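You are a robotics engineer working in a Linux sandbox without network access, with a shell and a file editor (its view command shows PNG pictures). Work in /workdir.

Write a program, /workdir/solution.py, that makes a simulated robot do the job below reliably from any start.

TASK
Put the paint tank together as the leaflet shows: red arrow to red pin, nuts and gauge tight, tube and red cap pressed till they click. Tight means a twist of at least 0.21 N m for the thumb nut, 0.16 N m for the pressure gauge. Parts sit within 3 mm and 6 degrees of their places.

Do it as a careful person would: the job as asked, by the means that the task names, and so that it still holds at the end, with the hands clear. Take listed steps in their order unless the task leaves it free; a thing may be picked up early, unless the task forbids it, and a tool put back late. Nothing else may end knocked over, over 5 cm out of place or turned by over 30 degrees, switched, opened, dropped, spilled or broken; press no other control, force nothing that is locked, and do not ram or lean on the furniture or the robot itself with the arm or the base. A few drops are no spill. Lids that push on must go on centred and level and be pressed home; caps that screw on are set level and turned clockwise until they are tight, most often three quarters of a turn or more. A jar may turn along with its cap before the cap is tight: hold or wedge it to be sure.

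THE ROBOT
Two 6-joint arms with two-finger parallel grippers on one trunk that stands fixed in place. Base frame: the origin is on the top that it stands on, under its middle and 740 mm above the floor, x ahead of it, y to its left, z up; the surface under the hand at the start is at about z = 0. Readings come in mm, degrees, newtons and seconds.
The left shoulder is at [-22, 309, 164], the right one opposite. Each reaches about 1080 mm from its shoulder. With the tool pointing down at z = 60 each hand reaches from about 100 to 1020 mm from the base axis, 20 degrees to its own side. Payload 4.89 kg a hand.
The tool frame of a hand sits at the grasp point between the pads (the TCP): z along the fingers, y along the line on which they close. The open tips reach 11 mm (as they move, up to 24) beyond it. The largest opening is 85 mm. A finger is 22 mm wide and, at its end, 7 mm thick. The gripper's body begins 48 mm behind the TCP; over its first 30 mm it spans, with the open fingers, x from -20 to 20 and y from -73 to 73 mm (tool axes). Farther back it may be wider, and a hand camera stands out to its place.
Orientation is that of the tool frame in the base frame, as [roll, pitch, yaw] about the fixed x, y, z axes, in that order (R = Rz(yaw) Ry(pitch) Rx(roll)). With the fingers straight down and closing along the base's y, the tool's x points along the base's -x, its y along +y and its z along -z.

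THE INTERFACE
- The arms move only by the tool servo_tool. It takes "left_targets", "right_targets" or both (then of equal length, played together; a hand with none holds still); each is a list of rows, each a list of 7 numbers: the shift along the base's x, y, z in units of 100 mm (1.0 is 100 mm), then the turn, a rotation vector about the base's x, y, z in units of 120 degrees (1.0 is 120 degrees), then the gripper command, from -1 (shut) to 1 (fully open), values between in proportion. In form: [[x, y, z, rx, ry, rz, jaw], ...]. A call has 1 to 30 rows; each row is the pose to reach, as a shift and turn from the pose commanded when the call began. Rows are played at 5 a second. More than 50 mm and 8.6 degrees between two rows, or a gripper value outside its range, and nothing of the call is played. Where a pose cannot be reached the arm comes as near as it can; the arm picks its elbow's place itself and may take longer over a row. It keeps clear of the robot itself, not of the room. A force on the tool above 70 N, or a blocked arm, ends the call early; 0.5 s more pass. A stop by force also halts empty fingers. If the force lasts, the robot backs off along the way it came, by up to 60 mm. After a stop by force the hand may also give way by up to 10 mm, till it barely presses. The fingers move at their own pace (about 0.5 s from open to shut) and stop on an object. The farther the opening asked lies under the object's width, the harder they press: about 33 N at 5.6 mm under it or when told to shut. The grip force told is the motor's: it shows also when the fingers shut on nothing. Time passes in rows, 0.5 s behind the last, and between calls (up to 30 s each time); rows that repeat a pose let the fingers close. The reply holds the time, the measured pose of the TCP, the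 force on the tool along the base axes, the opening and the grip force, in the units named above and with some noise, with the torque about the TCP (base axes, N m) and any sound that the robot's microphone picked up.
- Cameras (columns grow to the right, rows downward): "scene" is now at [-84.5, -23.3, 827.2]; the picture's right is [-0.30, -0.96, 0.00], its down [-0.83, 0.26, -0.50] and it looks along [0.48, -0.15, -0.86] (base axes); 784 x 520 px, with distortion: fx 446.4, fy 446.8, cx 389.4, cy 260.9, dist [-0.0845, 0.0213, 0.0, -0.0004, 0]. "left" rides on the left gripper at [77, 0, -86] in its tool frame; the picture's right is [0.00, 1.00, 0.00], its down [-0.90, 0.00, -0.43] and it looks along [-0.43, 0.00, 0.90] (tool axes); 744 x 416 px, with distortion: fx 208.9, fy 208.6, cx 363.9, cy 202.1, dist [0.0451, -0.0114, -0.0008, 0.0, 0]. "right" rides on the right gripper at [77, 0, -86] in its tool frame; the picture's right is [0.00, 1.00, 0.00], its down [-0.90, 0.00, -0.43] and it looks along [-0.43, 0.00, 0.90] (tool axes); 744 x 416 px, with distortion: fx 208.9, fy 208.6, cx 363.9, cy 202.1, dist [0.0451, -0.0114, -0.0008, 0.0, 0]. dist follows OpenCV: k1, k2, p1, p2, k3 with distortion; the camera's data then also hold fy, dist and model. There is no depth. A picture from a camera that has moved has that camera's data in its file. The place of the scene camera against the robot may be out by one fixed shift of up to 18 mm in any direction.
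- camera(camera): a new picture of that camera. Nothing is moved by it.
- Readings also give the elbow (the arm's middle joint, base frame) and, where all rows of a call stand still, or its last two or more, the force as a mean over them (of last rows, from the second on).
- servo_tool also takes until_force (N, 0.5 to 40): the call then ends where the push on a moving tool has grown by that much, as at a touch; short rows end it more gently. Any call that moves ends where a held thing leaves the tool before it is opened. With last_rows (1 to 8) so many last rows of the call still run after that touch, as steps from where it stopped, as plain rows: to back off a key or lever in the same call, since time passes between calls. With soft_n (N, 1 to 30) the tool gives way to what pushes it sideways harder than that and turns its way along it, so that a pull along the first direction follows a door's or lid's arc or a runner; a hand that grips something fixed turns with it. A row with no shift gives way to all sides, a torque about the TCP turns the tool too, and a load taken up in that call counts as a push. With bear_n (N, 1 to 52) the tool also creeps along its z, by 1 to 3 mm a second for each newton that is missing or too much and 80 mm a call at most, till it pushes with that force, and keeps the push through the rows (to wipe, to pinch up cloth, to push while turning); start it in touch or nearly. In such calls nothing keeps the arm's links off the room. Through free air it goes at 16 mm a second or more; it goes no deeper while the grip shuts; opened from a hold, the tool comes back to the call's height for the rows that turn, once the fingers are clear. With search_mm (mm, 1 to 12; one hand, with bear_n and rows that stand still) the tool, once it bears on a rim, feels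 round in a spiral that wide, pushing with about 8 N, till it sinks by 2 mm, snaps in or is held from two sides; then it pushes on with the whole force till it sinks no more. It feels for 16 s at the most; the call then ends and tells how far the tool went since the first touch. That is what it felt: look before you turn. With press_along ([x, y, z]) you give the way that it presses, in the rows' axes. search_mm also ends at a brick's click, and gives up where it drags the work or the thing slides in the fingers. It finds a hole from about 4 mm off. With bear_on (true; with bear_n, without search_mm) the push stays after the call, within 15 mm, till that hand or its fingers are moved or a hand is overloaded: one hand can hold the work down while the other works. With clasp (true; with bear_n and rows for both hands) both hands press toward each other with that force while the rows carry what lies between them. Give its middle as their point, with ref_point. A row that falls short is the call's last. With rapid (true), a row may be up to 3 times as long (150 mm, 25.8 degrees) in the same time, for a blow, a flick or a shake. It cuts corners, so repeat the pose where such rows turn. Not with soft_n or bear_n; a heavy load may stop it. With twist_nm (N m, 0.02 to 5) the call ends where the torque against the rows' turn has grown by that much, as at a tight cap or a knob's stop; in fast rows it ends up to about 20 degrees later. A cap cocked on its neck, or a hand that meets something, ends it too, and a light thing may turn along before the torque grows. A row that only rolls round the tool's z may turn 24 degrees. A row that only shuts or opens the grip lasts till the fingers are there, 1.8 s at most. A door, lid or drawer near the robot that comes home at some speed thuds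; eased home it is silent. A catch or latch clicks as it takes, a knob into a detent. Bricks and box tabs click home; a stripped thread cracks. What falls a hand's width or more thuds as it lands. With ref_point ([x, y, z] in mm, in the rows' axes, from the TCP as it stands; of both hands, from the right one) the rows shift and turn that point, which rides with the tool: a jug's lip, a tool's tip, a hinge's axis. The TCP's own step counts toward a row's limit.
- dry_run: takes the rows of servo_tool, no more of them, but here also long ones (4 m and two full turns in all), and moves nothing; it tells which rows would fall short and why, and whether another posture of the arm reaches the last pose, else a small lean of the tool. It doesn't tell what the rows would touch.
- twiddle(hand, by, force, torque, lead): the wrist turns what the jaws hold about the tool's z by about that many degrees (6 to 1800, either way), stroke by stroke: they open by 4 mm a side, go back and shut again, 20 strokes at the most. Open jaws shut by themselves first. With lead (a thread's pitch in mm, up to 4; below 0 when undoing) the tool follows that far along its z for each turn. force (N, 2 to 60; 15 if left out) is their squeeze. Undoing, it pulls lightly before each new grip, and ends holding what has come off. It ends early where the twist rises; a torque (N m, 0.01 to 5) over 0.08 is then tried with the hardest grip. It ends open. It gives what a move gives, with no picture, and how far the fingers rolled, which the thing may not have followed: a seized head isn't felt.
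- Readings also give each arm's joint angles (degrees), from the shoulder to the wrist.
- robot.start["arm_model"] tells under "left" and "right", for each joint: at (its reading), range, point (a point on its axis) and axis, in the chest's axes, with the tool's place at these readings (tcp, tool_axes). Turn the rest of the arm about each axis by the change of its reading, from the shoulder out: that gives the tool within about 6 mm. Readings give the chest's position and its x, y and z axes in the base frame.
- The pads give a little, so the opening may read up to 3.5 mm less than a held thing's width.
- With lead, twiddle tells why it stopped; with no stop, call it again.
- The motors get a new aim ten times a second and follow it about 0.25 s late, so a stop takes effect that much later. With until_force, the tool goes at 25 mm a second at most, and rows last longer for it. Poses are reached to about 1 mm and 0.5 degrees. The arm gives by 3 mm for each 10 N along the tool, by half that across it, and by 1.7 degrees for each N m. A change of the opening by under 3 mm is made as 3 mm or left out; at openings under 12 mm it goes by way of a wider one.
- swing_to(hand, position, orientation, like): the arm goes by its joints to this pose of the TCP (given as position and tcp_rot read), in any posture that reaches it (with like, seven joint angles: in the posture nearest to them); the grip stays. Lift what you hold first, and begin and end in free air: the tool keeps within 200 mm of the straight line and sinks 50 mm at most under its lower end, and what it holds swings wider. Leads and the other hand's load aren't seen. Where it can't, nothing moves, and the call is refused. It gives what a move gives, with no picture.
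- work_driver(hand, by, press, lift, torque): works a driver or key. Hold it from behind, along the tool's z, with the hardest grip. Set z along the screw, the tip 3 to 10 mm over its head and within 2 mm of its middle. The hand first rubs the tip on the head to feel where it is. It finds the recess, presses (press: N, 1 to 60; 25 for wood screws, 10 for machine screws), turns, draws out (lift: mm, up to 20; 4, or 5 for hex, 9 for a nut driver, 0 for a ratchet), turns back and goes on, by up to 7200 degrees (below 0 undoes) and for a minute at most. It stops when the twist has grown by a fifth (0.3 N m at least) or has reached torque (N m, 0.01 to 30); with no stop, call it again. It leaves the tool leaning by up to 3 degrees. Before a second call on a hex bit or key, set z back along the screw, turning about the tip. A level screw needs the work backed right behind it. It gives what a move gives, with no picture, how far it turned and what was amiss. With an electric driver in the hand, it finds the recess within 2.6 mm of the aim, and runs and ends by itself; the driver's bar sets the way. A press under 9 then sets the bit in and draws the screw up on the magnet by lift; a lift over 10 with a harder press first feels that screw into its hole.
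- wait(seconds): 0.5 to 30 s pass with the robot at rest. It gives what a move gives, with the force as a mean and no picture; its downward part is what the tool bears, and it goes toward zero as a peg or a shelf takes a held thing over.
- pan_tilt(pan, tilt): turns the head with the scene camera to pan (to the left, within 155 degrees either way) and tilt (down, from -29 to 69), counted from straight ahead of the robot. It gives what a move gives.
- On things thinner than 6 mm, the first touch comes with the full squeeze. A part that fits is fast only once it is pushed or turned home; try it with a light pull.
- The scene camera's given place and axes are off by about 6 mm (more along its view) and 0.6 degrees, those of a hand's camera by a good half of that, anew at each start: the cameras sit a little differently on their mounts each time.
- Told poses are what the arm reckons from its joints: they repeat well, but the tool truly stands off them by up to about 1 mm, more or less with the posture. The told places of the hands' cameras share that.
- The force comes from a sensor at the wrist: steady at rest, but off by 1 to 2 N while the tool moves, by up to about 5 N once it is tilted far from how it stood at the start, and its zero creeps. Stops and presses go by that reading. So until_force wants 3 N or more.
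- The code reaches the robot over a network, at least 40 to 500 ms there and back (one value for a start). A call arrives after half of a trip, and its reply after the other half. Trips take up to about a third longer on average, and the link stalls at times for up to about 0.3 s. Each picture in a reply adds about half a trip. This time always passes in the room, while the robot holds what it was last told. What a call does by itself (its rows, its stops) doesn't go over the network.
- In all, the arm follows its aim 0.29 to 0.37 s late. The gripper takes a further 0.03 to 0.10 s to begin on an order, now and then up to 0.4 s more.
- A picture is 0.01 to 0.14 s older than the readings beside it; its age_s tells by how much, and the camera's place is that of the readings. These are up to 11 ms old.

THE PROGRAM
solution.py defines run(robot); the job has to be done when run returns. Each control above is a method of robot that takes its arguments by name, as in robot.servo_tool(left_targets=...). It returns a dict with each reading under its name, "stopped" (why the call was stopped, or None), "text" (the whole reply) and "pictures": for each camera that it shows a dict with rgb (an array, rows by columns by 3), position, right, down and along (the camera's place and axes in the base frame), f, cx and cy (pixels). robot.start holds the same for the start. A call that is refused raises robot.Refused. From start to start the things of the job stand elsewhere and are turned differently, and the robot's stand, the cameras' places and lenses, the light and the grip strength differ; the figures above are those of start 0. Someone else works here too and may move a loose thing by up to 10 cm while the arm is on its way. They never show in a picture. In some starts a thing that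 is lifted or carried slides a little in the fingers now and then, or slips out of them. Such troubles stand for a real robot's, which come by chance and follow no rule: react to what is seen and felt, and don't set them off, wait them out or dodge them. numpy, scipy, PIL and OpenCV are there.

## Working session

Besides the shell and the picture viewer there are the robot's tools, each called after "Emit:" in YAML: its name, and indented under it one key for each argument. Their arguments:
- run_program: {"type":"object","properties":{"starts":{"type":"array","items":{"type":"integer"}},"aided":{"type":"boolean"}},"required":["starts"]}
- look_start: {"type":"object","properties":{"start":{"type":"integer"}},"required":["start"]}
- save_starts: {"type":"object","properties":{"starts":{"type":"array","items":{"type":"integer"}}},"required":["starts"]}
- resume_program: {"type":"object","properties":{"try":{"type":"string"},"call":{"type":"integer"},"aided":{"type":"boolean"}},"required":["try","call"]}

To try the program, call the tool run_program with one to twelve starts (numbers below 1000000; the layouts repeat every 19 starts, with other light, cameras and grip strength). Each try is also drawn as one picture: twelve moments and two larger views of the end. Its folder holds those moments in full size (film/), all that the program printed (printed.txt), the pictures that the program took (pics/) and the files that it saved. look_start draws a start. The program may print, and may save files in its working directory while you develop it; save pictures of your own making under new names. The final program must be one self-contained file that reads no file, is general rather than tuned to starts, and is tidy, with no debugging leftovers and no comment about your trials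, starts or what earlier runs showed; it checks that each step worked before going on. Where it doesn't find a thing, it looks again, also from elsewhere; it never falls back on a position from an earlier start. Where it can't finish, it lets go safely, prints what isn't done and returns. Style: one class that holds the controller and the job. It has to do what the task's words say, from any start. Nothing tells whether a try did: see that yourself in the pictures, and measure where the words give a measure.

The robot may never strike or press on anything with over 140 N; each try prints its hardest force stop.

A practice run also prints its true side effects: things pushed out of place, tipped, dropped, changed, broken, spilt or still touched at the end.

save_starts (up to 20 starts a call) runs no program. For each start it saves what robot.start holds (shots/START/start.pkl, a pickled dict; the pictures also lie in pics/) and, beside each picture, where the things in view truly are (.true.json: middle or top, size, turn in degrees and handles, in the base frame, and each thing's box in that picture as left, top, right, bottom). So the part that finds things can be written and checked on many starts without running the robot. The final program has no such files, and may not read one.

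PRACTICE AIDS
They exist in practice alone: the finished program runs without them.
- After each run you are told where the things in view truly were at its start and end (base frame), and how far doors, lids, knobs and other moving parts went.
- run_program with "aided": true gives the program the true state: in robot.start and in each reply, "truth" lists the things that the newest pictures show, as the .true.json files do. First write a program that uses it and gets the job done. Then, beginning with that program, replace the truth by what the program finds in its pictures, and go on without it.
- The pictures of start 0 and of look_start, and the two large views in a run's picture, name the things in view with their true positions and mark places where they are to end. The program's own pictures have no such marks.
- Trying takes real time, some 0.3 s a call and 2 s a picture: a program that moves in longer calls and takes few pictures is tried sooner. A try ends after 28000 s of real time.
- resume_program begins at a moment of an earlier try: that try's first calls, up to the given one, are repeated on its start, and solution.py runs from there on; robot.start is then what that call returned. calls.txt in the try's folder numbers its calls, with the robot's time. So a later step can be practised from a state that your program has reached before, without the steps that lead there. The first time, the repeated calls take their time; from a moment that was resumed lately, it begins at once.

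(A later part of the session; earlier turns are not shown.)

```bash
cd /workdir && cat src/0_head.py src/1_motion.py
```

```text
"""Puts the paint tank together: liner, gasket, cover, four nuts, gauge, tube, red cap.

Lengths are in mm, angles in degrees and forces in N. A pose is a point and a rotation
matrix in the base frame.
"""

from collections import namedtuple
from types import SimpleNamespace

import cv2
import numpy as np
from scipy.ndimage import map_coordinates, maximum_filter
from scipy.optimize import least_squares
from scipy.signal import fftconvolve
from scipy.spatial.transform import Rotation

HANDS = ("left", "right")
UP = np.array([0.0, 0.0, 1.0])

# The arm: link lengths, sideways offsets, and the joint ranges less a reserve.
UPPER_ARM, FOREARM, WRIST, HAND = 425.0, 392.0, 100.0, 242.0
SHOULDER_OFFSET, ELBOW_OFFSET, WRIST_OFFSET = 138.0, 7.0, 134.0
JOINT_LOW = np.array([-165.0, -90.0, 14.0, -60.0, 15.0, -168.0])
JOINT_HIGH = np.array([165.0, 107.0, 160.0, 268.0, 165.0, 168.0])
OPEN = 85.0
HOVER = 40.0

# The tank and its cover. Heights are those of the assembled tank.
FLANGE_RADIUS, FLANGE_Z = 92.0, 112.0
BORE_RADIUS, COLLAR_Z = 54.5, 118.0
BOLT_CIRCLE, STUD_Z, PIN_Z = 79.0, 141.0, 132.0
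STUD_ANGLES = (45.0, 225.0, 135.0, 315.0)
COVER_Z = 120.0
PLATE, BOSS, PORT, STEM = 5.0, 26.0, 28.0, 40.0
FITTING_CIRCLE = 47.5
LEAFLET_WIDTH, LEAFLET_DEPTH, LEAFLET_HEIGHT, BACK_WALL = 420.0, 184.0, 265.0, 185.0

# What shows of a thing: circles and, where a foot is given, outlines of upright cylinders.
# The sign is 1 where the channel is higher outside, -1 where inside, 0 where it may be either.
Ring = namedtuple("Ring", "radius top sign channel foot out angle",
                  defaults=(0, "light", None, 0.0, 0.0))
RINGS = {
    "tank": [Ring(FLANGE_RADIUS, FLANGE_Z), Ring(BORE_RADIUS + 1, COLLAR_Z)],
    "liner": [Ring(53.7, 102, -1), Ring(50.9, 102, 1)],
    "gasket": [Ring(70, 8, 1, foot=0), Ring(58, 0, -1, foot=8)],
    "cover": [Ring(FLANGE_RADIUS, PLATE, -1)],
    "nut": [Ring(13.7, 16, 1, foot=4), Ring(3.9, 16, 1)],
    "gauge": [Ring(18.1, 37.3, -1), Ring(21, 37.3, 1, foot=20)],
    "tube": [Ring(9, 140, -1, "warm", 122)],
    "cap": [Ring(14, 20, -1, "red", 0)],
}
# The same in more detail, for measuring. Angles count from the pin or the arrow.
DETAILS = {
    **RINGS,
    "tank": [Ring(FLANGE_RADIUS, FLANGE_Z), Ring(BORE_RADIUS, COLLAR_Z, 1),
             Ring(2.5, PIN_Z, -1, "red", FLANGE_Z, BOLT_CIRCLE)],
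    "cover": [Ring(FLANGE_RADIUS, PLATE, -1), Ring(4, BOSS, 1),
              Ring(5, PORT, 1, out=FITTING_CIRCLE, angle=90),
              *[Ring(4.2, PLATE, 1, out=BOLT_CIRCLE, angle=a) for a in (0, *STUD_ANGLES)]],
}
# The score that a sighting needs, and the height at which a thing's foot waits.
LEAST_SCORE = {"tank": 0.62, "liner": 0.34, "gasket": 0.7, "cover": 0.72, "nut": 0.8,
               "gauge": 0.5, "tube": 0.8, "cap": 0.8}
REST = {"gauge": 30.0, "tube": 4.0}
# The room that things take, as upright cylinders: way out, angle, radius, foot, top.
BULK = {
    "tank": [(0, 0, 76, 0, 102), (0, 0, FLANGE_RADIUS, 102, FLANGE_Z), (0, 0, 57, 102, COLLAR_Z),
             (BOLT_CIRCLE, 0, 4, FLANGE_Z, PIN_Z),
             *[(BOLT_CIRCLE, a, 4, FLANGE_Z, STUD_Z) for a in STUD_ANGLES]],
    "liner": [(0, 0, 54, 0, 102)],
    "gasket": [(0, 0, 70, 0, 8)],
    "cover": [(0, 0, FLANGE_RADIUS, 0, PLATE), (0, 0, 12, 0, BOSS), (FITTING_CIRCLE, 90, 9, 0, PORT),
              (FITTING_CIRCLE, -90, 14, 0, 30), (FITTING_CIRCLE, -90, 5, 0, STEM),
              (69, -90, 8, 0, 24)],
    "nut": [(0, 0, 14, 0, 16)],
    "gauge": [(0, 0, 21, 18, 37), (0, 0, 8, 0, 18)],
    "tube": [(0, 0, 4, 0, 120), (0, 0, 9, 120, 146)],
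    "cap": [(0, 0, 14, 0, 20)],
    "block": [(out, 0, 36, 0, 40) for out in (-40, -13, 13, 40)],
}
# Where the pads hold a part (above its foot, out from its axis, beyond the TCP), the opening
# on the way to it, the width that the fingers then read, and how far the tool may lean.
Grip = namedtuple("Grip", "height out depth opening width lean")
GRIPS = {
    "liner": Grip(95, 51.8, 18, 26, 5, 0),
    "gasket": Grip(4, 64, 22, 30, 11.6, 40),
    "cover": Grip(16, 0, 16.5, 44, 24, 10),
    "nut": Grip(10, 0, 17.5, 44, 27.6, 50),
    "gauge": Grip(28, 0, 13, 58, 41.6, 50),
    "tube": Grip(131, 0, 13, 36, 18, 50),
    "cap": Grip(12, 0, 17, 44, 28, 60),
}
# Heights of a part's foot on the tank: where it would meet a rim if it missed, where it is let
# go, where it then rests, and where it is once it is home.
Seat = namedtuple("Seat", "rim free rest home")
SEATS = {
    "liner": Seat(STUD_Z, 31, 13, 13),
    "gasket": Seat(STUD_Z, 116, FLANGE_Z, FLANGE_Z),
    "cover": Seat(STUD_Z, COVER_Z, COVER_Z, COVER_Z),
    "nut": Seat(STUD_Z, 133, 133, 125.5),
    "gauge": Seat(COVER_Z + PORT, 143, 143, 138.5),
    "tube": Seat(COVER_Z + BOSS, 26, 26, 24.5),
    "cap": Seat(COVER_Z + STEM, 149.5, 149.5, 148),
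}


def spin(axis, degrees):
    """The rotation matrix of a turn about one of the base's axes."""
    return Rotation.from_euler(axis, degrees, degrees=True).as_matrix()


def tool_axes(yaw, lean=0.0):
    """Fingers down, camera behind them as seen along yaw, fingers leaning that way by lean."""
    return spin("z", yaw) @ spin("y", -lean) @ np.diag([-1.0, 1.0, -1.0])


def turn_between(first, second):
    """The rotation vector that takes one orientation to another."""
    return Rotation.from_matrix(second @ np.swapaxes(first, -1, -2)).as_rotvec(degrees=True)


def polar(radius, degrees, z=0.0):
    """Points given by radius, angle and height."""
    a = np.radians(degrees)
    return np.stack(np.broadcast_arrays(radius * np.cos(a), radius * np.sin(a), z), -1)


def bearing(vector):
    """The direction of a vector as seen from above."""
    return float(np.degrees(np.arctan2(vector[1], vector[0])))


def apart(a, b):
    """The distance between two points as seen from above."""
    return float(np.hypot(a[0] - b[0], a[1] - b[1]))


def wrap(degrees):
    """The same angle between -180 and 180."""
    return (degrees + 180.0) % 360.0 - 180.0


def tip_reach(opening):
    """How far the fingertips stand beyond the TCP at an opening."""
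    return float(np.interp(opening, [0, 28, 50, 70, OPEN], [24.3, 24.2, 21.4, 16.5, 11.0]))




class Thing:
    """A thing that stands with the middle of its foot at a place."""

    def __init__(self, kind, place, yaw=0.0):
        self.kind, self.place, self.yaw = kind, np.array(place, float), yaw
        self.bulk = BULK.get(kind, ())


def stance(pose):
    """The axes of a thing whose pose is x, y, z, yaw and a tilt about x and y."""
    return Rotation.from_rotvec([*pose[4:6], 0], degrees=True).as_matrix() @ spin("z", pose[3])


class Setback(Exception):
    """A step did not work out; it may at another attempt."""


class PaintTankJob:
    """The controller for both arms and the job that it does."""

    def __init__(self, robot):
        self.robot = robot
        self.reply = robot.start
        chest = np.array(robot.start["chest position"], float)
        self.base = {h: chest + robot.start["arm_model"][h]["point"][0] for h in HANDS}
        self.opening = {h: OPEN for h in HANDS}
        self.mount = {h: np.zeros(6) for h in HANDS}
        self.load = {h: None for h in HANDS}
        self.things = []
        self.tank = None
        self.leaflet = None
        self.wall = None
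        self.done = []

    # ------------------------------------------------------------------ readings and moves

    def call(self, control, **arguments):
        self.reply = getattr(self.robot, control)(**arguments)
        return self.reply

    def pose(self, hand):
        angles = self.reply[f"{hand}_tcp_rot"]
        return (np.array(self.reply[f"{hand}_position"], float),
                Rotation.from_euler("xyz", angles, degrees=True).as_matrix())

    def posture(self, hand):
        return np.delete(np.array(self.reply[f"{hand}_joint angles"], float), 2)

    def width(self, hand):
        return self.reply[f"{hand}_grip_width"]

    def force(self, hand):
        return np.array(self.reply[f"{hand}_ft_force"], float)

    def play(self, hand, shifts, turns, **options):
        """Plays rows of shifts and turns in one call; true if the call ran to its end."""
        jaw = np.full((len(shifts), 1), 2 * self.opening[hand] / OPEN - 1)
        rows = np.hstack([np.asarray(shifts) / 100.0, np.asarray(turns) / 120.0, jaw])
        self.call("servo_tool", **{f"{hand}_targets": rows.tolist()}, **options)
        return not self.reply["stopped"]

    def shift(self, hand, by, turn=(0, 0, 0), step=30.0, **options):
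        """Moves the tool along a straight line; true if nothing stopped it."""
        count = max(1, int(np.ceil(max(np.linalg.norm(by) / step, np.linalg.norm(turn) / 8))))
        for first in range(0, count, 30):
            share = np.arange(1, min(30, count - first) + 1)[:, None] / count
            if not self.play(hand, share * by, share * turn, **options):
                return False
        return True

    def move(self, hand, point, axes=None, **options):
        """Moves the tool straight to a pose; true if nothing stopped it."""
        here, now = self.pose(hand)
        turn = np.zeros(3) if axes is None else turn_between(now, axes)
        return self.shift(hand, point - here, turn, **options)

    def set_fingers(self, hand, opening):
        self.opening[hand] = float(min(opening, OPEN))
        self.shift(hand, np.zeros(3))

    def travel(self, hand, point, axes):
        """Takes the tool to a pose on a path that keeps the arm and its load clear."""
        path = self.plan_path(hand, self.solve(hand, point[None], axes[None])[0])
        points, frames = self.skeleton(hand, path)[-2:]
        kept = [0]
        for i in range(1, len(path) - 1):
            if (np.linalg.norm(points[i + 1] - points[kept[-1]]) > 46
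                    or np.linalg.norm(turn_between(frames[kept[-1]], frames[i + 1])) > 8):
                kept.append(i)
        kept.append(len(path) - 1)
        for first in range(0, len(kept) - 1, 21):
            start, rows = kept[first], kept[first + 1:first + 22]
            if not self.play(hand, points[rows] - points[start],
                             turn_between(frames[start], frames[rows])):
                raise Setback(f"the {hand} arm was stopped: {self.reply['stopped']}")
        here, now = self.pose(hand)
        if np.linalg.norm(here - point) > 8 or np.linalg.norm(turn_between(now, axes)) > 4:
            raise Setback(f"the {hand} arm fell short of its pose")

    # ------------------------------------------------------------------ the arm's geometry

    def solve(self, hand, points, axes):
        """The joint angles for tool poses; NaN where a pose is out of reach."""
        mirror = np.array([1.0, -1.0 if hand == "left" else 1.0, 1.0])
        x, z = axes[:, :, 0] * mirror, axes[:, :, 2] * mirror
        wrist = (points - self.base[hand]) * mirror - HAND * z
        with np.errstate(invalid="ignore"):
            swing = (np.arctan2(wrist[:, 1], wrist[:, 0])
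                     - np.arcsin(WRIST_OFFSET / np.hypot(wrist[:, 0], wrist[:, 1])))
            out, side = polar(1, np.degrees(swing)), polar(1, np.degrees(swing) + 90)
            dip = np.arctan2(-(z * out).sum(1), -z[:, 2])
            reach = (wrist * out).sum(1) - WRIST * np.cos(dip)
            rise = wrist[:, 2] + WRIST * np.sin(dip)
            elbow = np.arccos((reach ** 2 + rise ** 2 - UPPER_ARM ** 2 - FOREARM ** 2)
                              / (2 * UPPER_ARM * FOREARM))
            shoulder = np.arctan2(reach, rise) - np.arctan2(
                FOREARM * np.sin(elbow), UPPER_ARM + FOREARM * np.cos(elbow))
            back = np.sin(dip)[:, None] * UP - np.cos(dip)[:, None] * out
            roll = np.arctan2((np.cross(back, x) * z).sum(1), (back * x).sum(1))
            joints = np.degrees(np.stack([swing, shoulder, elbow, shoulder + elbow - dip,
                                          np.arccos((z * side).sum(1)), roll], 1))
            joints[~((joints >= JOINT_LOW) & (joints <= JOINT_HIGH)).all(1)] = np.nan
        return joints

    def skeleton(self, hand, joints):
        """For postures: the corners of the arm from its foot outward, then the tool poses."""
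        swing, shoulder, elbow, bend, tilt, roll = np.radians(joints).T[:, :, None]
        out, side = polar(1, joints[:, 0]), polar(1, joints[:, 0] + 90)
        dip = shoulder + elbow - bend
        upper = UPPER_ARM * (np.sin(shoulder) * out + np.cos(shoulder) * UP)
        fore = FOREARM * (np.sin(shoulder + elbow) * out + np.cos(shoulder + elbow) * UP)
        link = np.cos(dip) * out - np.sin(dip) * UP
        z = np.cos(tilt) * side - np.sin(tilt) * (np.cos(dip) * UP + np.sin(dip) * out)
        x = -np.cos(roll) * link - np.sin(roll) * np.cross(z, link)
        wrist = upper + fore + WRIST_OFFSET * side
        corners = np.stack([
            0 * out - 110 * UP, 0 * out, (SHOULDER_OFFSET + 10) * side,
            (SHOULDER_OFFSET + 10) * side + upper, ELBOW_OFFSET * side + upper,
            ELBOW_OFFSET * side + upper + fore, wrist, wrist + WRIST * link,
            wrist + WRIST * link + 100 * z, wrist + WRIST * link + HAND * z], 1)
        mirror = np.array([1.0, -1.0 if hand == "left" else 1.0, 1.0])
        corners, x, z = corners * mirror + self.base[hand], x * mirror, z * mirror
        return corners[:, :-1], corners[:, -1], np.stack([x, np.cross(z, x), z], 2)

    @staticmethod
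    def arm_balls(corners):
        """Balls that fill the links: their centres, radii and the link of each."""
        links = ((66, 2), (62, 2), (56, 8), (60, 3), (46, 8), (56, 3), (50, 3), (48, 3))
        centres, radii, owners = [], [], []
        for i, (radius, count) in enumerate(links):
            for share in np.arange(count) / (count - (i == len(links) - 1)):
                centres.append(corners[:, i] + share * (corners[:, i + 1] - corners[:, i]))
                radii.append(radius)
                owners.append(i)
        return np.stack(centres, 1), np.array(radii, float), np.array(owners)

    @staticmethod
    def tool_balls(opening):
        """Balls that fill the gripper and its camera, as x, y, z, radius in the tool frame."""
        tip, half = tip_reach(opening), opening / 2
        balls = [(0, 0, -112, 44), (0, 0, -84, 42), (50, 0, -116, 22), (82, 0, -97, 32)]
        for s in (-1, 1):
            balls += [(x, s * (half + 4), tip - z, 6) for x in (-6, 6) for z in (6, 17)]
            balls += [(0, s * (half + 7), tip - 30, 13), (0, s * (half + 12), tip - 46, 17),
                      (0, s * (34 + 0.26 * opening), -44, 20), (0, s * 48, -72, 24)]
        return np.array(balls, float)

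    def obstacles(self, ignore):
        """The things on the table as upright cylinders: x, y, radius, foot, top."""
        rows = [(0.0, 0.0, 60.0, 0.0, 200.0)]
        for item in self.things:
            for out, angle, radius, foot, top in item.bulk if item is not ignore else ():
                x, y, z = item.place + polar(out, item.yaw + angle)
                rows.append((x, y, radius, z + foot, z + top))
        return np.array(rows)

    def clearance(self, hand, joints, opening=None, ignore=None, load=None):
        """For postures: the room left round the arm, the gripper and a load, less reserves."""
        room = np.full(len(joints), -999.0)
        valid = ~np.isnan(joints).any(1)
        if not valid.any():
            return room
        corners, points, frames = self.skeleton(hand, joints[valid])
        arm, arm_radii, owners = self.arm_balls(corners)
        tool = self.tool_balls(max(self.width(hand), self.opening[hand])
                               if opening is None else opening)
        finger = np.zeros(len(tool), bool) if load is None else np.zeros(len(tool) + len(load), bool)
        finger[:len(tool)] = tool[:, 3] < 10
        tool = tool if load is None else np.vstack([tool, load])
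        held = points[:, None] + np.einsum("nij,kj->nki", frames, tool[:, :3])
        moving = owners >= 2
        centres = np.concatenate([arm[:, moving], held], 1)
        radii = np.r_[arm_radii[moving] + 12, tool[:, 3] + np.where(tool[:, 3] > 15, 5, 1.5)]
        x, y, z = centres.transpose(2, 0, 1)
        gaps = [np.where(np.r_[np.zeros(moving.sum(), bool), finger], 99.0, z)]
        if self.wall is not None:
            gaps.append(y - self.wall)
        if self.leaflet is not None:
            gaps.append(self.leaflet_gap(centres))
        for cx, cy, radius, foot, top in self.obstacles(ignore):
            gaps.append(self.box_gap(np.hypot(x - cx, y - cy) - radius,
                                     np.maximum(foot - z, z - top)))
        gaps.append(np.hypot(x + 0.08 * z, y) - 45)
        least = (np.min(gaps, 0) - radii).min(1)

        other = HANDS[1 - HANDS.index(hand)]
        far_corners, far_point, far_frame = self.skeleton(other, self.posture(other)[None])
        far, far_radii, _ = self.arm_balls(far_corners)
        far_tool = self.tool_balls(OPEN)
        far = np.vstack([far[0], far_point + far_tool[:, :3] @ far_frame[0].T])
        for centre, radius in zip(far, np.r_[far_radii, far_tool[:, 3]]):
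            gap = np.linalg.norm(centres - centre, axis=2) - radii - radius - 15
            least = np.minimum(least, gap.min(1))
        outer = np.r_[owners[moving] >= 6, np.ones(len(tool), bool)]
        gripper = np.r_[np.zeros(moving.sum(), bool), np.ones(len(tool), bool)]
        for i in np.flatnonzero(owners <= 4):
            mine = gripper if owners[i] == 4 else outer
            gap = np.linalg.norm(centres[:, mine] - arm[:, i, None], axis=2) - radii[mine]
            least = np.minimum(least, gap.min(1) - arm_radii[i] - 4)
        room[valid] = least
        return room

    @staticmethod
    def box_gap(a, b):
        """The distance from a body that is bounded by two faces at right angles."""
        return np.hypot(np.maximum(a, 0), np.maximum(b, 0)) + np.minimum(np.maximum(a, b), 0)

    def leaflet_gap(self, points):
        """The distance from the leaflet's stand and from the wall behind it."""
        local = (points - self.leaflet.place) @ spin("z", self.leaflet.yaw)
        depth, across, height = np.moveaxis(local, -1, 0)
        slope = np.arctan2(LEAFLET_HEIGHT, LEAFLET_DEPTH)
        face = np.maximum(height * np.cos(slope) - depth * np.sin(slope), height - LEAFLET_HEIGHT)
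        stand = self.box_gap(face, np.abs(across) - LEAFLET_WIDTH / 2) - 5
        return np.minimum(stand, self.leaflet.place[0] + BACK_WALL - points[..., 0])

    def plan_path(self, hand, goal):
        """Postures from the present one to a goal: straight, or by way of higher poses."""
        start = self.posture(hand)
        if np.isnan(goal).any():
            raise Setback(f"a pose is out of the {hand} arm's reach")

        def room(joints):
            return self.clearance(hand, joints, load=self.load[hand])

        def line(a, b, step):
            return np.linspace(a, b, int(np.abs(b - a).max() / step) + 2)

        ends = np.array([start, goal])
        floor = np.minimum(room(ends), 8.0) - 0.5
        _, points, frames = self.skeleton(hand, ends)

        def clear(stops):
            path = np.vstack([line(a, b, 2.5) for a, b in zip(stops, stops[1:])])
            away = np.linalg.norm(self.skeleton(hand, path)[1][:, None] - points, axis=2)
            needed = np.minimum((floor + 0.1 * np.maximum(away - 15, 0)).min(1), 8.0)
            return (room(path) >= needed).all()

        def raised(end):
            ways = [UP * h for h in (40, 90, 150, 220)]
            ways += [UP * h - frames[end][:, 2] * d for d, h in ((70, 0), (70, 70), (150, 60))]
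            found = self.solve(hand, points[end] + np.array(ways), np.array([frames[end]] * len(ways)))
            return [[]] + [[q] for q in found if not np.isnan(q).any()]

        def length(stops):
            return sum(np.abs((b - a) * [2, 2, 2, 1, 1, 1]).max() + 3
                       for a, b in zip(stops, stops[1:]))

        routes = [[start, *a, *b, goal] for a in raised(0) for b in raised(1)]
        chance = np.random.default_rng(0)
        for _ in range(4):
            for stops in sorted(routes, key=length):
                if clear(stops):
                    return np.vstack([line(a, b, 0.4) for a, b in zip(stops, stops[1:])])
            firsts = [a for a in raised(0) if not a or clear([start, *a])]
            lasts = [b for b in raised(1) if not b or clear([*b, goal])]
            middles = start + chance.uniform(0, 1, (400, 6)) * (goal - start)
            middles = np.clip(middles + chance.normal(0, 18, (400, 6)), JOINT_LOW, JOINT_HIGH)
            routes = [[start, *firsts[chance.integers(len(firsts))], q,
                       *lasts[chance.integers(len(lasts))], goal]
                      for q in middles[room(middles) > 20][:80]]
        raise Setback(f"no clear path for the {hand} arm")
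```

```bash
cd /workdir && cat src/2_view.py src/3_match.py src/4_survey.py src/5_handle.py src/9_run.py
```

```text
    # ------------------------------------------------------------------ pictures

    def look(self, hand):
        """A picture from a hand's camera once the arm has come to rest."""
        self.call("wait", seconds=0.5)
        return self.view(hand, self.robot.camera(camera=hand)["pictures"][hand])

    def view(self, camera, picture):
        """A picture with its camera's data and a mask of what the robot doesn't hide."""
        axes = np.array([picture["right"], picture["down"], picture["along"]]).T
        rgb = cv2.GaussianBlur(picture["rgb"].astype(np.float32), (0, 0), 0.6)
        red, green, blue = np.log(rgb + 8).transpose(2, 0, 1)
        view = SimpleNamespace(
            camera=camera, origin=np.array(picture["position"], float),
            axes=Rotation.from_matrix(axes).as_matrix(), bend=np.array(picture["dist"], float),
            focal=np.array([picture["f"], picture["fy"]]),
            middle=np.array([picture["cx"], picture["cy"]]),
            light=np.log(rgb.mean(2) + 8), red=red - green, warm=green - blue)
        view.free = self.unhidden(view)
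        return view

    def stand(self, view):
        """Where a camera truly stood: its told pose, corrected for how it sits on its mount."""
        mount = self.mount.get(view.camera, np.zeros(6))
        return (view.origin + view.axes @ mount[:3],
                view.axes @ Rotation.from_rotvec(mount[3:], degrees=True).as_matrix())

    def project(self, view, points):
        """The pixels of points; far outside the picture for those that the lens can't see."""
        origin, axes = self.stand(view)
        local = (points - origin) @ axes
        depth = np.maximum(local[..., 2], 1e-3)
        x, y = local[..., 0] / depth, local[..., 1] / depth
        k1, k2, p1, p2, k3 = view.bend
        r2 = np.minimum(x * x + y * y, 4.5)
        scale = 1 + r2 * (k1 + r2 * (k2 + r2 * k3))
        bent = np.stack([x * scale + 2 * p1 * x * y + p2 * (r2 + 2 * x * x),
                         y * scale + 2 * p2 * x * y + p1 * (r2 + 2 * y * y)], -1)
        return np.clip(bent * view.focal + view.middle, -5000, 5000)

    def unhidden(self, view):
        """The pixels that show neither the camera's own gripper nor an arm."""
        free = np.ones(view.light.shape, np.uint8)
        corner = np.array([(x, y, z) for x in (0, 1) for y in (0, 1) for z in (0, 1)], float)
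        globe = np.vstack([polar(np.cos(t), np.arange(0, 360, 30), np.sin(t))
                           for t in np.radians([-70, -35, 0, 35, 70])])
        bodies = []
        for hand in HANDS:
            point, frame = self.pose(hand)
            centres, radii, owners = self.arm_balls(self.skeleton(hand, self.posture(hand)[None])[0])
            shown = owners < (5 if hand == view.camera else 9)
            bodies += [c + r * globe for c, r in zip(centres[0, shown], radii[shown])]
            if hand != view.camera:
                bodies += [point + frame @ ball[:3] + (ball[3] + 3) * globe
                           for ball in self.tool_balls(self.width(hand))]
                continue
            half, tip = self.width(hand) / 2, tip_reach(self.width(hand))
            pad = (-12, half - 1, tip - 42) + corner * (24, 13, 43)
            knuckle = np.vstack([(-16, half - 1, tip - 40) + corner * (32, 26, 8),
                                 (-21, 8, -70) + corner * (42, 62, 14)])
            body = (-30, -38, -75) + corner * (60, 76, 28)
            bodies += [point + (part * (1, s, 1)) @ frame.T
                       for part in (pad, knuckle, body) for s in (-1, 1)]
        for body in bodies:
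            self.cover_up(view, free, body)
        free[[0, 1, -2, -1]] = 0
        free[:, [0, 1, -2, -1]] = 0
        return free

    @staticmethod
    def sample(image, pixels):
        """An image's values at pixels of any array shape; 0 outside it."""
        return map_coordinates(image, [pixels[..., 1], pixels[..., 0]], order=1, output=float)

    # ------------------------------------------------------------------ finding shapes

    def slopes(self, view, channel, free, grid, z):
        """An image as seen from above at a height: its edge directions, and where it has data."""
        pixels = self.project(view, np.dstack([grid.real, grid.imag, np.full(grid.shape, z)]))
        pixels = pixels.astype(np.float32)
        image = cv2.remap(getattr(view, channel), pixels, None, cv2.INTER_LINEAR,
                          borderMode=cv2.BORDER_REPLICATE)
        seen = cv2.erode(cv2.remap(free, pixels, None, cv2.INTER_NEAREST), np.ones((3, 3)))
        along_x, along_y = np.gradient(cv2.GaussianBlur(image, (0, 0), 0.8))
        slope = along_x + 1j * along_y
        faint = 0.02 if channel == "light" else 0.08
        return seen * slope / np.sqrt(np.abs(slope) ** 2 + faint ** 2), seen

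    def scan(self, view, rings, middle, span, behind=()):
        """Places round a point where concentric rings show, the best first, with their scores."""
        widest = max(ring.radius for ring in rings)
        pitch = 2.0 if widest > 30 else 1.4
        steps = np.arange(-span - widest, span + widest, pitch)
        grid = (middle[0] + steps)[:, None] + 1j * (middle[1] + steps)
        away = grid - complex(*view.origin[:2])
        free = self.unshaded(view, behind)
        score = shown = 0.0
        for ring in rings:
            near = np.arange(-int(ring.radius / pitch) - 1, int(ring.radius / pitch) + 2) * pitch
            offset = near[:, None] + 1j * near
            band = np.maximum(1 - np.abs(np.abs(offset) - ring.radius) / pitch, 0)
            band /= band.sum() * len(rings)
            outward = -np.exp(1j * np.angle(offset))
            field, seen = self.slopes(view, ring.channel, free, grid, middle[2] + ring.top)
            if ring.foot is not None:
                low, _ = self.slopes(view, ring.channel, free, grid, middle[2] + ring.foot)
                field = (field * (ring.sign * (field * away.conj()).real > 0)
                         + low * (ring.sign * (low * away.conj()).real <= 0))
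            field, outward = (ring.sign * field, outward) if ring.sign else (field ** 2, outward ** 2)
            score = score + fftconvolve(field, band * outward.conj(), "same").real
            shown = shown + fftconvolve(seen, band, "same")
        score = score / np.maximum(shown, 0.6)
        peaks = (score == maximum_filter(score, int(min(widest, 20)))) & (score > 0.2)
        peaks &= np.abs(grid - complex(*middle[:2])) < span * 1.3
        order = np.argsort(-score[peaks])[:12]
        return [(np.array([g.real, g.imag, middle[2]]), s)
                for g, s in zip(grid[peaks][order], score[peaks][order])]

    def unshaded(self, view, things):
        """A view's free pixels less those that the given things cover."""
        free = view.free.copy()
        for item in things:
            for out, angle, radius, foot, top in item.bulk:
                rim = item.place + polar(out, item.yaw + angle) + polar(radius, np.arange(0, 360, 15))
                self.cover_up(view, free, np.vstack([rim + foot * UP, rim + top * UP]))
        return free

    def cover_up(self, view, mask, corners):
        """Clears the pixels of a mask that a convex body covers."""
        ahead = corners[(corners - view.origin) @ view.axes[:, 2] > 5]
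        if len(ahead) > 2:
            cv2.fillConvexPoly(mask, cv2.convexHull(self.project(view, ahead).astype(np.int32)), 0)

    def contrast(self, view, channel, points, gaps):
        """How clearly a channel is higher a gap before points than a gap beyond them."""
        before, beyond = self.project(view, points - gaps), self.project(view, points + gaps)
        image = getattr(view, channel)
        seen = self.sample(view.free, before) * self.sample(view.free, beyond) > 0.99
        return seen * np.tanh((self.sample(image, before) - self.sample(image, beyond)) / 0.15)

    @staticmethod
    def outline(ring, eye):
        """Points of a ring as seen from a place, with their tangents and outward normals."""
        centre = polar(ring.out, ring.angle)
        angles = np.linspace(0, 360, int(np.clip(1.2 * ring.radius + 12, 16, 90)), endpoint=False)
        heights, tangents = np.full(len(angles), float(ring.top)), polar(1, angles + 90)
        if ring.foot is not None and apart(eye, centre) > ring.radius:
            toward = bearing(eye - centre)
            half = np.degrees(np.arccos(ring.radius / apart(eye, centre)))
            heights[np.abs(wrap(angles - toward)) < half] = ring.foot
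            slant = apart(eye, centre) / np.linalg.norm(eye - centre)
            count = int(max(ring.top - ring.foot, 0) * slant / 2)
            flank = np.linspace(ring.foot, ring.top, count + 2)[1:-1]
            angles = np.r_[angles, np.repeat([toward - half, toward + half], len(flank))]
            heights = np.r_[heights, flank, flank]
            tangents = np.vstack([tangents, np.tile(UP, (2 * len(flank), 1))])
        return centre + polar(ring.radius, angles, heights), tangents, polar(1, angles)

    def edges(self, view, free, ring, pose, reach):
        """The edges that a picture shows near a ring's outline, to a fraction of a pixel."""
        axes = stance(pose)
        local, tangents, normals = self.outline(ring, (view.origin - pose[:3]) @ axes)
        pixels, ahead, outside = (self.project(view, pose[:3] + (local + 0.2 * d) @ axes.T)
                                  for d in (0, tangents, normals))
        across = (ahead - pixels)[:, ::-1] * (1, -1)
        across *= np.sign((across * (outside - pixels)).sum(1))[:, None]
        across /= np.linalg.norm(across, axis=1)[:, None] + 1e-9
        steps = np.arange(-reach - 1, reach + 1.01, 0.25)
        lines = pixels[:, None] + steps[:, None] * across[:, None]
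        seen = self.sample(free, lines[:, ::4]).min(1) > 0.99
        profile = cv2.remap(getattr(view, ring.channel), lines.astype(np.float32), None,
                            cv2.INTER_CUBIC)
        if ring.channel == "light":
            profile = np.exp(profile) / np.exp(profile).mean(1, keepdims=True)
        rise, steps = profile[:, 4:] - profile[:, :-4], steps[2:-2]
        strength = rise * ring.sign if ring.sign else np.abs(rise)
        middle = strength[:, 1:-1]
        crest = (middle >= strength[:, :-2]) & (middle > strength[:, 2:]) & (middle > 0)
        best = 1 + np.argmax(crest * middle / (1 + (steps[1:-1] / reach) ** 2), 1)
        rows = np.arange(len(best))
        a, b, c = (strength[rows, best + i] for i in (-1, 0, 1))
        found = seen & crest[rows, best - 1] & (b > (0.025 if ring.channel == "light" else 0.06))
        offset = steps[best] + 0.125 * (a - c) / np.minimum(a - 2 * b + c, -1e-9)
        return SimpleNamespace(
            view=view, local=local[found], across=across[found], count=len(seen), seen=seen.sum(),
            pixels=(pixels + offset[:, None] * across)[found],
            bloom=np.outer(np.sign(rise[rows, best])[found], np.eye(2)[int(ring.channel != "light")]))

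    def fit(self, views, rings, pose, slack, behind=(), reaches=(4, 2.5, 1.5), mount=None):
        """Fits a thing's pose, and a camera's mount if one is named, to the edges in views.

        The slack tells how far each value of the pose may be off. Gives the pose and the
        share of the outline in sight that bears it out.
        """
        state = np.r_[pose, self.mount[mount] if mount else np.zeros(6), 0.0, 0.0]
        slack = np.r_[slack, np.repeat([3.0, 0.4] if mount else [0, 0], 3), 0.2, 0.8]
        loose, first = slack > 0, np.r_[pose, np.zeros(8)]
        masks = [self.unshaded(view, behind) for view in views]

        def misses(values):
            state[loose] = values
            if mount:
                self.mount[mount] = state[6:12].copy()
            axes = stance(state)
            return np.concatenate([
                ((self.project(e.view, state[:3] + e.local @ axes.T) - e.pixels) * e.across).sum(1)
                - e.bloom @ state[12:] for e in found] + [(state - first)[loose] / slack[loose] * 0.3])

        for reach in reaches:
            found = [self.edges(view, free, ring, state[:6], reach)
                     for view, free in zip(views, masks) for ring in rings]
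            result = least_squares(misses, state[loose], loss="cauchy", f_scale=reach / 5,
                                   x_scale=slack[loose], max_nfev=25)
            near = (np.abs(misses(result.x)[:-loose.sum()]) < 0.8).sum()
        return state[:6], near / max(sum(e.seen for e in found), 0.35 * sum(e.count for e in found))

    # ------------------------------------------------------------------ finding the things

    def find_wall(self, views):
        """The y of the side wall, where the grey top meets the warmer wall on the tank's right."""
        x, y = np.meshgrid(np.arange(150, 700, 12.0), self.tank.place[1] - np.arange(150, 700, 3.0))
        points = np.dstack([x, y, 0 * x])
        score = sum(self.contrast(view, "warm", points, np.array([0, 7.0, 0])).mean(1)
                    for view in views)
        return y[np.argmax(score), 0] if score.max() > 0.35 else None

    def find_leaflet(self, views):
        """The leaflet on its sloping stand behind the tank, by the edges of the white sheet."""
        half, share = LEAFLET_WIDTH / 2, np.linspace(0.03, 0.9, 10)[:, None]
        flank = share * (LEAFLET_DEPTH, 0, LEAFLET_HEIGHT)
        points = np.vstack([np.linspace((0, -half + 8, 3), (0, half - 8, 3), 24),
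                            flank + (0, half, 3), flank + (0, -half, 3)])
        gaps = np.repeat([(-1.0, 0, 0), (0, 1, 0), (0, -1, 0)], (24, 10, 10), 0)
        best = np.array([self.tank.place[0] + 230, self.tank.place[1], 0.0])
        for spans, steps in (((130, 200, 6), (8, 10, 3)), ((10, 12, 3), (2, 2, 1))):
            poses = best + np.stack(np.meshgrid(*(np.arange(-a, a + 1, b) for a, b
                                                  in zip(spans, steps))), -1).reshape(-1, 3)
            axes = np.swapaxes(spin("z", poses[:, 2:]), 1, 2)
            moved = (poses * (1, 1, 0))[:, None] + points @ axes
            score = sum(self.contrast(view, "light", moved, gaps @ axes * max(steps[0], 4)).mean(1)
                        for view in views)
            best = poses[np.argmax(score)]
        return Thing("leaflet", best * (1, 1, 0), best[2]) if score.max() > 0.5 else None

    def search(self, kind, views, middle, span, known=()):
        """The places where views agree that a thing of a kind stands, the surest first."""
        behind = [item for item in self.things if item.kind != kind and item not in known]
        middle = np.array([*middle[:2], REST.get(kind, 0.0)])
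        sightings = [(place, score) for view in views
                     for place, score in self.scan(view, RINGS[kind], middle, span, behind)
                     if score > LEAST_SCORE[kind] and self.on_table(place)]
        places = []
        while sightings:
            votes = [sum(s for q, s in sightings if apart(p, q) < 10) for p, _ in sightings]
            best = sightings[np.argmax(votes)][0]
            places.append(np.mean([q for q, _ in sightings if apart(best, q) < 10], 0))
            sightings = [(q, s) for q, s in sightings if apart(best, q) > 22]
        return places

    def on_table(self, place):
        """Whether a place lies on the free part of the top."""
        return (min(apart(place, base) for base in (*self.base.values(), (0, 0))) > 80
                and (self.wall is None or place[1] > self.wall)
                and (self.leaflet is None or self.leaflet_gap(place * (1, 1, 0)) > 0))

    def find_mark(self, views, place, out, z):
        """The angle round a place at which a red mark shows, or None."""
        angles = np.arange(0, 360, 1.0)
        redness = np.zeros(len(angles))
        for view in views:
            pixels = self.project(view, place + polar(out, angles[:, None], z))
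            red = (self.sample(view.red, pixels) - self.sample(view.warm, pixels)).mean(1)
            red = np.convolve(np.r_[red[-1], red, red[0]], np.ones(3) / 3, "valid")
            redness += np.maximum(red - np.median(red), 0) * self.sample(view.free, pixels).min(1)
        return angles[np.argmax(redness)] if redness.max() > 0.25 else None

    def look_from(self, hand, point, yaw):
        """A picture from the clear pose that is nearest to the one wished for."""
        steps = (0, -40, 40, -90, 90)
        options = np.array([(x, y, z, turn) for x in steps for y in steps for z in (0, 60)
                            for turn in (0, -15, 15, -30, 30)])
        points = point + options[:, :3]
        axes = np.array([tool_axes(yaw + turn) for turn in options[:, 3]])
        room = self.clearance(hand, self.solve(hand, points, axes), load=self.load[hand])
        best = np.argmax(np.minimum(room, 20) - 0.1 * np.linalg.norm(options, axis=1))
        if room[best] < 5:
            raise Setback(f"the {hand} arm has no room for a look")
        self.travel(hand, points[best], axes[best])
        return self.look(hand)

    def park(self, hand):
        """Takes a hand up and out of the other's way."""
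        inward = 0 if hand == "left" else 130
        self.travel(hand, self.base[hand] * (1, 1, 0) + (330, inward, 450), tool_axes(0))

    def calibrate(self, hand, views):
        """Finds how a camera sits on its mount, from views of the tank at several yaws."""
        self.mount[hand] = np.zeros(6)
        marks = [(view, self.project(view, place + FLANGE_Z * UP)) for view in views
                 for place in self.search("tank", [view], self.tank.place, 40)[:1]]
        if len(marks) < 3:
            raise Setback(f"the {hand} camera doesn't see the tank")

        def misses(values):
            self.mount[hand] = values[2:]
            return np.concatenate([self.project(view, np.r_[values[:2], FLANGE_Z]) - pixel
                                   for view, pixel in marks] + [values[2:5] / 4, values[5:] / 0.5])

        rough = least_squares(misses, np.r_[self.tank.place[:2], np.zeros(6)], loss="soft_l1").x
        self.mount[hand], self.tank.place = rough[2:], np.r_[rough[:2], 0]
        pin = self.find_mark(views, self.tank.place, BOLT_CIRCLE, np.linspace(FLANGE_Z, PIN_Z, 6))
        if pin is None:
            raise Setback("the red pin is not to be seen")
        pose, support = self.fit(views, DETAILS["tank"], (*self.tank.place, pin, 0, 0),
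                                 (5, 5, 0, 3, 0, 0), mount=hand)
        if support < 0.5:
            raise Setback(f"the {hand} camera's views of the tank disagree")
        self.tank.place, self.tank.yaw = pose[:3], pose[3]

    # ------------------------------------------------------------------ handling a part

    @staticmethod
    def holds(kind):
        """The ways to hold a part: what each costs, and the tool's pose in the part's frame."""
        grip = GRIPS[kind]
        for lean in range(-grip.lean, grip.lean + 1, 10):
            slant = np.radians(abs(lean))
            corner = (tip_reach(grip.width) - grip.depth) * np.cos(slant) + 11 * np.sin(slant)
            contact = np.array([grip.out, 0, max(grip.height, corner + 2)])
            for yaw in (90, -90) if grip.out or kind == "cover" else (90,):
                axes = spin("y", 3 * (kind == "liner")) @ tool_axes(yaw, lean)
                yield 0.06 * abs(lean) + 0.05 * max(lean, 0), (contact - grip.depth * axes[:, 2], axes)

    def approach(self, hand, item, hold, place, yaw, rises):
        """The merit of the best way to hold a part at a place, and the part's yaw for it."""
        yaws = np.array([yaw]) if item.kind == "cover" else yaw + np.arange(0, 360, 10.0)
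        turns = spin("z", yaws[:, None])
        postures = [self.solve(hand, place + turns @ hold[0] + rise * UP, turns @ hold[1])
                    for rise in rises]
        room = self.clearance(hand, np.vstack(postures), GRIPS[item.kind].opening, item)
        room = room.reshape(len(rises), -1).min(0)
        roll = np.nan_to_num(np.abs(postures[0][:, 5]) + 0.3 * np.abs(
            postures[0][:, 5] - self.posture(hand)[5]))
        merit = np.minimum(room, 6) + 0.05 * np.minimum(room, 25) - 0.003 * roll
        return merit.max(), yaws[np.argmax(merit)]

    def seat_approach(self, hand, item, hold, spot):
        """The same for a part's seat, which lies at a radius and an angle on the tank."""
        seat = SEATS[item.kind]
        return self.approach(hand, item, hold, self.on_tank(spot, seat.free), self.tank.yaw,
                             (10, seat.rim + HOVER - seat.free))

    def on_tank(self, spot, z):
        return self.tank.place + polar(spot[0], self.tank.yaw + spot[1], z)

    def choose_hold(self, hand, item, spot):
        """The hold that suits both where a part lies and where it goes."""
        options = []
        for cost, hold in self.holds(item.kind):
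            merit, yaw = self.approach(hand, item, hold, item.place, item.yaw, (0, 25, HOVER + 15))
            merit = min(merit, self.seat_approach(hand, item, hold, spot)[0])
            options.append((merit - cost, merit, hold, yaw))
        return max(options, key=lambda option: option[0])[1:]

def run(robot): pass
```

```bash
cd /workdir && for f in devlog.py off.py tail_survey.py t_grasp.py t_hard.py t_cal.py t_scan.py; do echo "#### $f"; cat $f; done; ls runs shots; nproc; free -g
```

```text
#### devlog.py
import pickle, os, time, traceback
def instrument(job, robot):
    """saves every view with its readings, for offline work"""
    os.makedirs('views',exist_ok=True); n=[0]; old=job.view
    def view(camera,picture):
        v=old(camera,picture)
        r={k:x for k,x in job.reply.items() if k not in('pictures','arm_model')}
        import copy,cv2
        p={k:x for k,x in picture.items() if k!='rgb'}; p['png']=cv2.imencode('.png',picture['rgb'])[1]
        who=[f.name for f in traceback.extract_stack() if f.filename.endswith('solution.py')]
        pickle.dump(dict(camera=camera,picture=p,reply=r,mount=copy.deepcopy(job.mount),who=who,things=[dict(vars(t)) for t in job.things],wall=job.wall,leaflet=job.leaflet and dict(vars(job.leaflet)),truth=last.get('truth')),open('views/%03d.pkl'%n[0],'wb')); v.n=n[0]; n[0]+=1
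        return v
    last={}; cam=robot.camera
    def camera(**k):
        r=cam(**k); last['truth']=r.get('truth'); return r
    class Wrap:
        def __getattr__(s,a): return camera if a=='camera' else getattr(robot,a)
    job.robot=Wrap(); job.view=view
    pickle.dump({k:x for k,x in robot.start.items() if k!='pictures'},open('views/start.pkl','wb'))
#### off.py
import pickle, json, numpy as np, cv2
from types import SimpleNamespace as NS
from PIL import Image
import core
from core import *
def job(s):
    d=pickle.load(open(f'shots/{s}/start.pkl','rb')); return PaintTankJob(NS(start=d,Refused=Exception))
def truth(s):
    th={}
    for c in ['scene','left','right']:
        for t in json.load(open(f'shots/{s}/pics/000_{c}.true.json'))['things']: th[(t['name'],tuple(t['centre']))]=t
    return list(th.values())
import glob
def load(run,which=None,mount=False):
    J=PaintTankJob(NS(start=pickle.load(open(f'{run}/views/start.pkl','rb')),Refused=Exception)); V=[]
    for i,f in enumerate(sorted(glob.glob(f'{run}/views/[0-9]*.pkl'))):
        if which is not None and i not in which: continue
        d=pickle.load(open(f,'rb')); p=d['picture']; p['rgb']=cv2.imdecode(p['png'],1)
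        J.reply=d['reply']
        if mount:
            J.mount=d['mount']; J.things=[NS(**t) for t in d['things']]; J.wall=d['wall']; J.leaflet=d['leaflet'] and NS(**d['leaflet'])
            J.tank=next((t for t in J.things if t.kind=='tank'),None)
        v=J.view(d['camera'],p); v.rgb=p['rgb']; v.d=d; v.n=i; V.append(v)
    return J,V
def things(V):
    out={}
    for v in V:
        t=v.d['truth']
        for x in (t.get('things',[]) if isinstance(t,dict) else t or []): out[(x['name'],tuple(x['centre']))]=x
    return list(out.values())
def draw(J,v,rings,pose,zoom=3,half=None,reach=1.5):
    pose=np.array(pose,float); c=J.project(v,pose[:3]+UP*rings[0].top)
    P=[J.project(v,pose[:3]+J.outline(r,(v.origin-pose[:3])@stance(pose))[0]@stance(pose).T) for r in rings]
    half=half or int(np.abs(np.vstack(P)-c).max()+10); zoom=330/(2*half)
    M=np.array([[zoom,0,165-zoom*c[0]],[0,zoom,165-zoom*c[1]]])
    im=cv2.warpAffine((255*(v.rgb/255.)**.7).astype(np.uint8),M,(330,330),flags=cv2.INTER_CUBIC)
    for u in np.vstack(P):
        cv2.circle(im,tuple(np.round((M@[*u,1])*16).astype(int).tolist()),12,(0,255,0),-1,cv2.LINE_AA,4)
    cv2.putText(im,str(getattr(v,'n','')),(3,14),0,.5,(0,255,255))
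    return im
def sheet(ims,cols=6,out='pics/a.png'):
    ims=ims+[ims[0]*0]*(-len(ims)%cols)
    Image.fromarray(np.vstack([np.hstack(ims[i:i+cols]) for i in range(0,len(ims),cols)])).save(out)
#### tail_survey.py

def run(robot):
    import sys; sys.path.insert(0,'/workdir'); import devlog, time
    J=PaintTankJob(robot); devlog.instrument(J,robot)
    V=[J.view(c,robot.start['pictures'][c]) for c in ('left','right','scene')]
    J.tank=Thing('tank',J.search('tank',V,(400,-100),550)[0],180); J.things.append(J.tank)
    J.wall=J.find_wall(V); J.leaflet=J.find_leaflet(V)
    J.park('left'); print('parked',J.reply['time_s'])
    T=J.tank.place; w=J.wall-T[1]
    for dx,dy,z,yaw in ((45,0,260,0),(100,150,340,0),(0,25,400,90),(-60,230,340,180),(-45,0,260,180),(0,w+220,340,180),(0,-25,400,-90),(130,w+220,340,0)):
        t0=time.time()
        try: J.look_from('right',T+(dx,dy,z),yaw)
        except Setback as e: print('setback',e)
        print((dx,dy,z,yaw),J.reply['time_s'],J.reply['right_position'],J.reply['right_tcp_rot'],round(time.time()-t0,1))
#### t_grasp.py
from off import *
import time,sys
names={'tank':'paint tank','liner':'liner','gasket':'gasket','cover':'cover','nut':'nut','gauge':'gauge','tube':'tube','cap':'cap','block':'block'}
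def world(s):
    J=job(s); T=truth(s)
    if s==13: T.append(dict(name='cap',centre=[111,-614,10],foot_top_z=[0,20],yaw=0))
    J.things=[Thing(k,(*t['centre'][:2],t['foot_top_z'][0]),t['yaw']-90) for k in names for t in T if names[k] in t['name'] and 'scrap' not in t['name']]
    J.tank=J.things[0]; J.wall=J.tank.place[1]-415
    l=[t for t in T if t['name']=='leaflet'][0]; J.leaflet=Thing('leaflet',np.r_[l['centre'][:2],0]-polar(96.5,l['yaw']+90),l['yaw']+90)
    q=J.solve('left',(J.base['left']*(1,1,0)+(330,0,450))[None],tool_axes(0)[None])[0]; J.reply['left_joint angles']=np.insert(q,2,0)
    return J
if __name__=='__main__':
  for s in range(19):
    J=world(s); t0=time.time(); line='%2d'%s; n=0
    for it in list(J.things[1:]):
        if it.kind=='block': continue
        spot={'gauge':(47.5,90),'cap':(47.5,-90),'nut':(79,STUD_ANGLES[n%4])}.get(it.kind,(0,0)); n+=it.kind=='nut'
        m,hold,yaw=J.choose_hold('right',it,spot)
        lean=np.degrees(np.arcsin(-hold[1][2,0]))
        line+=' %s %.0f/%+d%s'%(it.kind[:3],m,round(lean),'' if m>4 else '!!%s'%it.place[:2].astype(int))
        it.place=J.on_tank(spot,SEATS[it.kind].home); it.yaw=J.tank.yaw
    print(line,round(time.time()-t0,1))
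#### t_hard.py
from t_grasp import *
np.set_printoptions(precision=0,suppress=True,linewidth=200)
def why(J,hand,q,it):
    # per-ball report
    c,p,f=J.skeleton(hand,q[None]); arm,ar,ow=J.arm_balls(c); tool=J.tool_balls(GRIPS[it.kind].opening)
    held=p[0]+tool[:,:3]@f[0].T
    C=np.vstack([arm[0][ow>=2],held]); R=np.r_[ar[ow>=2]+12,tool[:,3]+np.where(tool[:,3]>15,5,1.5)]
    nm=['link%d'%o for o in ow[ow>=2]]+['tool%s'%t[:4].astype(int) for t in tool]
    out=[]
    out+=[(C[i,1]-J.wall-R[i],nm[i],'wall') for i in range(len(C))]
    out+=[(J.leaflet_gap(C[i])-R[i],nm[i],'leaflet') for i in range(len(C))]
    for cx,cy,r,ft,tp in J.obstacles(it): out+=[(J.box_gap(np.hypot(C[i,0]-cx,C[i,1]-cy)-r,max(ft-C[i,2],C[i,2]-tp))-R[i],nm[i],'cyl %d %d r%d'%(cx,cy,r)) for i in range(len(C))]
    for j in np.flatnonzero(ow<=4): out+=[(np.linalg.norm(C[i]-arm[0,j])-R[i]-ar[j]-4,nm[i],'own%d'%ow[j]) for i in range(len(C)) if nm[i].startswith('tool') or (ow[j]<4 and nm[i]>='link6')]
    return [(round(a),b,c) for a,b,c in sorted(out)[:3]]
for s,kind,xy in ((4,'cap',(428,-538)),(16,'cap',(632,-478)),(13,'gauge',(338,-686)),(13,'nut',(192,-411)),(14,'nut',(193,-379)),(15,'nut',(202,-482)),(18,'cap',(640,-500))):
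    J=world(s); it=[t for t in J.things if t.kind==kind and apart(t.place,xy)<3][0]
    order=['tank','liner','gasket','cover','nut','gauge','tube','cap']
    J.things=[t for t in J.things if t is it or t.kind in('tank','block') or order.index(t.kind)>=order.index(kind)]
    print('start',s,kind,xy,'wall',J.wall)
    for hand in HANDS:
        if hand=='left': J.reply['right_joint angles']=np.insert([150,-20,60,40,90,0.],2,0)
        res=[]
        for cost,hold in J.holds(kind):
            m,yaw=J.approach(hand,it,hold,it.place,0,(0,25,55)); res.append((m,yaw,hold))
        for m,yaw,hold in sorted(res,key=lambda r:-r[0])[:2]:
            R=spin('z',yaw); q=J.solve(hand,(it.place+R@hold[0])[None],(R@hold[1])[None])[0]
            print('  ',hand,round(m),'lean',round(np.degrees(np.arcsin(-hold[1][2,0]))),'z',(R@hold[1])[:,2].round(2).tolist(),q,why(J,hand,q,it) if m>-900 else '')
#### t_cal.py
from off import *
import sys,time
np.set_printoptions(precision=2,suppress=True,linewidth=200)
ims=[]
for run in sorted(glob.glob('runs/015_*')):
    J,V=load(run); T=things(V); t0=time.time()
    J.tank=Thing('tank',J.search('tank',V[:3],(400,-100),550)[0],180); J.things.append(J.tank)
    R=[v for v in V if v.camera=='right']
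    J.calibrate('right',R); print(run,J.mount['right'],J.tank.place,J.tank.yaw,time.time()-t0)
    rings=DETAILS['tank']
    for v in R:
        p,s=J.fit([v],rings,(*J.tank.place,J.tank.yaw,0,0),(5,5,3,3,0,0)); print('   ',v.n,p[:4]-(*J.tank.place,J.tank.yaw),round(s,2))
    ims+=[draw(J,v,rings+[Ring(4,141,out=80,angle=a,foot=112) for a in STUD_ANGLES],(*J.tank.place,J.tank.yaw,0,0)) for v in (R[1],R[2],R[6])]
sheet(ims)
#### t_scan.py
from off import *
import sys,time
names={'tank':'paint tank','liner':'liner','gasket':'gasket','cover':'cover','nut':'nut','gauge':'gauge','tube':'tube','cap':'cap'}
for kind in sys.argv[1:]:
    print('==',kind); t0=time.time()
    for s in range(19):
        J=job(s); T=truth(s); tank=[t for t in T if 'paint tank' in t['name']][0]['centre']; line='%2d'%s
        tr=[t for t in T if names[kind] in t['name']]
        if not tr: continue
        for cam in ('left','right','scene'):
            v=J.view(cam,J.reply['pictures'][cam])
            mid=np.array([310 if kind in('nut','cap') else 380,tank[1],tr[0]['foot_top_z'][0]])
            c=J.scan(v,RINGS[kind],mid,420 if kind!='tank' else 600)
            tol=14 if cam!='scene' else 35
            good=[(sc,min(apart(p,t['centre']) for t in tr)) for p,sc in c if min(apart(p,t['centre']) for t in tr)<tol]
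            bad=[(sc,p) for p,sc in c if min(apart(p,t['centre']) for t in tr)>=tol and p[0]<545]
            line+=' | %-32s bad %-18s'%(' '.join('%.2f(%.0f)'%g for g in good[:len(tr)]), '%.2f %d,%d'%(bad[0][0],*bad[0][1][:2]) if bad else '') if kind=='nut' else ' | %-9s bad %-15s'%(' '.join('%.2f(%.0f)'%g for g in good[:len(tr)]), '%.2f %d,%d'%(bad[0][0],*bad[0][1][:2]) if bad else '')
        print(line)
    print(time.time()-t0)
runs:
002_start0
003_start0
004_start0
005_start0
006_start0
007_start0
008_start0
009_start0
010_start0
011_start0
012_start0
013_start0
014_start0
015_start1
015_start13
015_start2
015_start6

shots:
0
1
10
11
12
13
14
15
16
17
18
2
3
4
5
6
7
8
9
2
               total        used        free      shared  buff/cache   available
Mem:               3           0           3           0           0           3
Swap:              0           0           0
```

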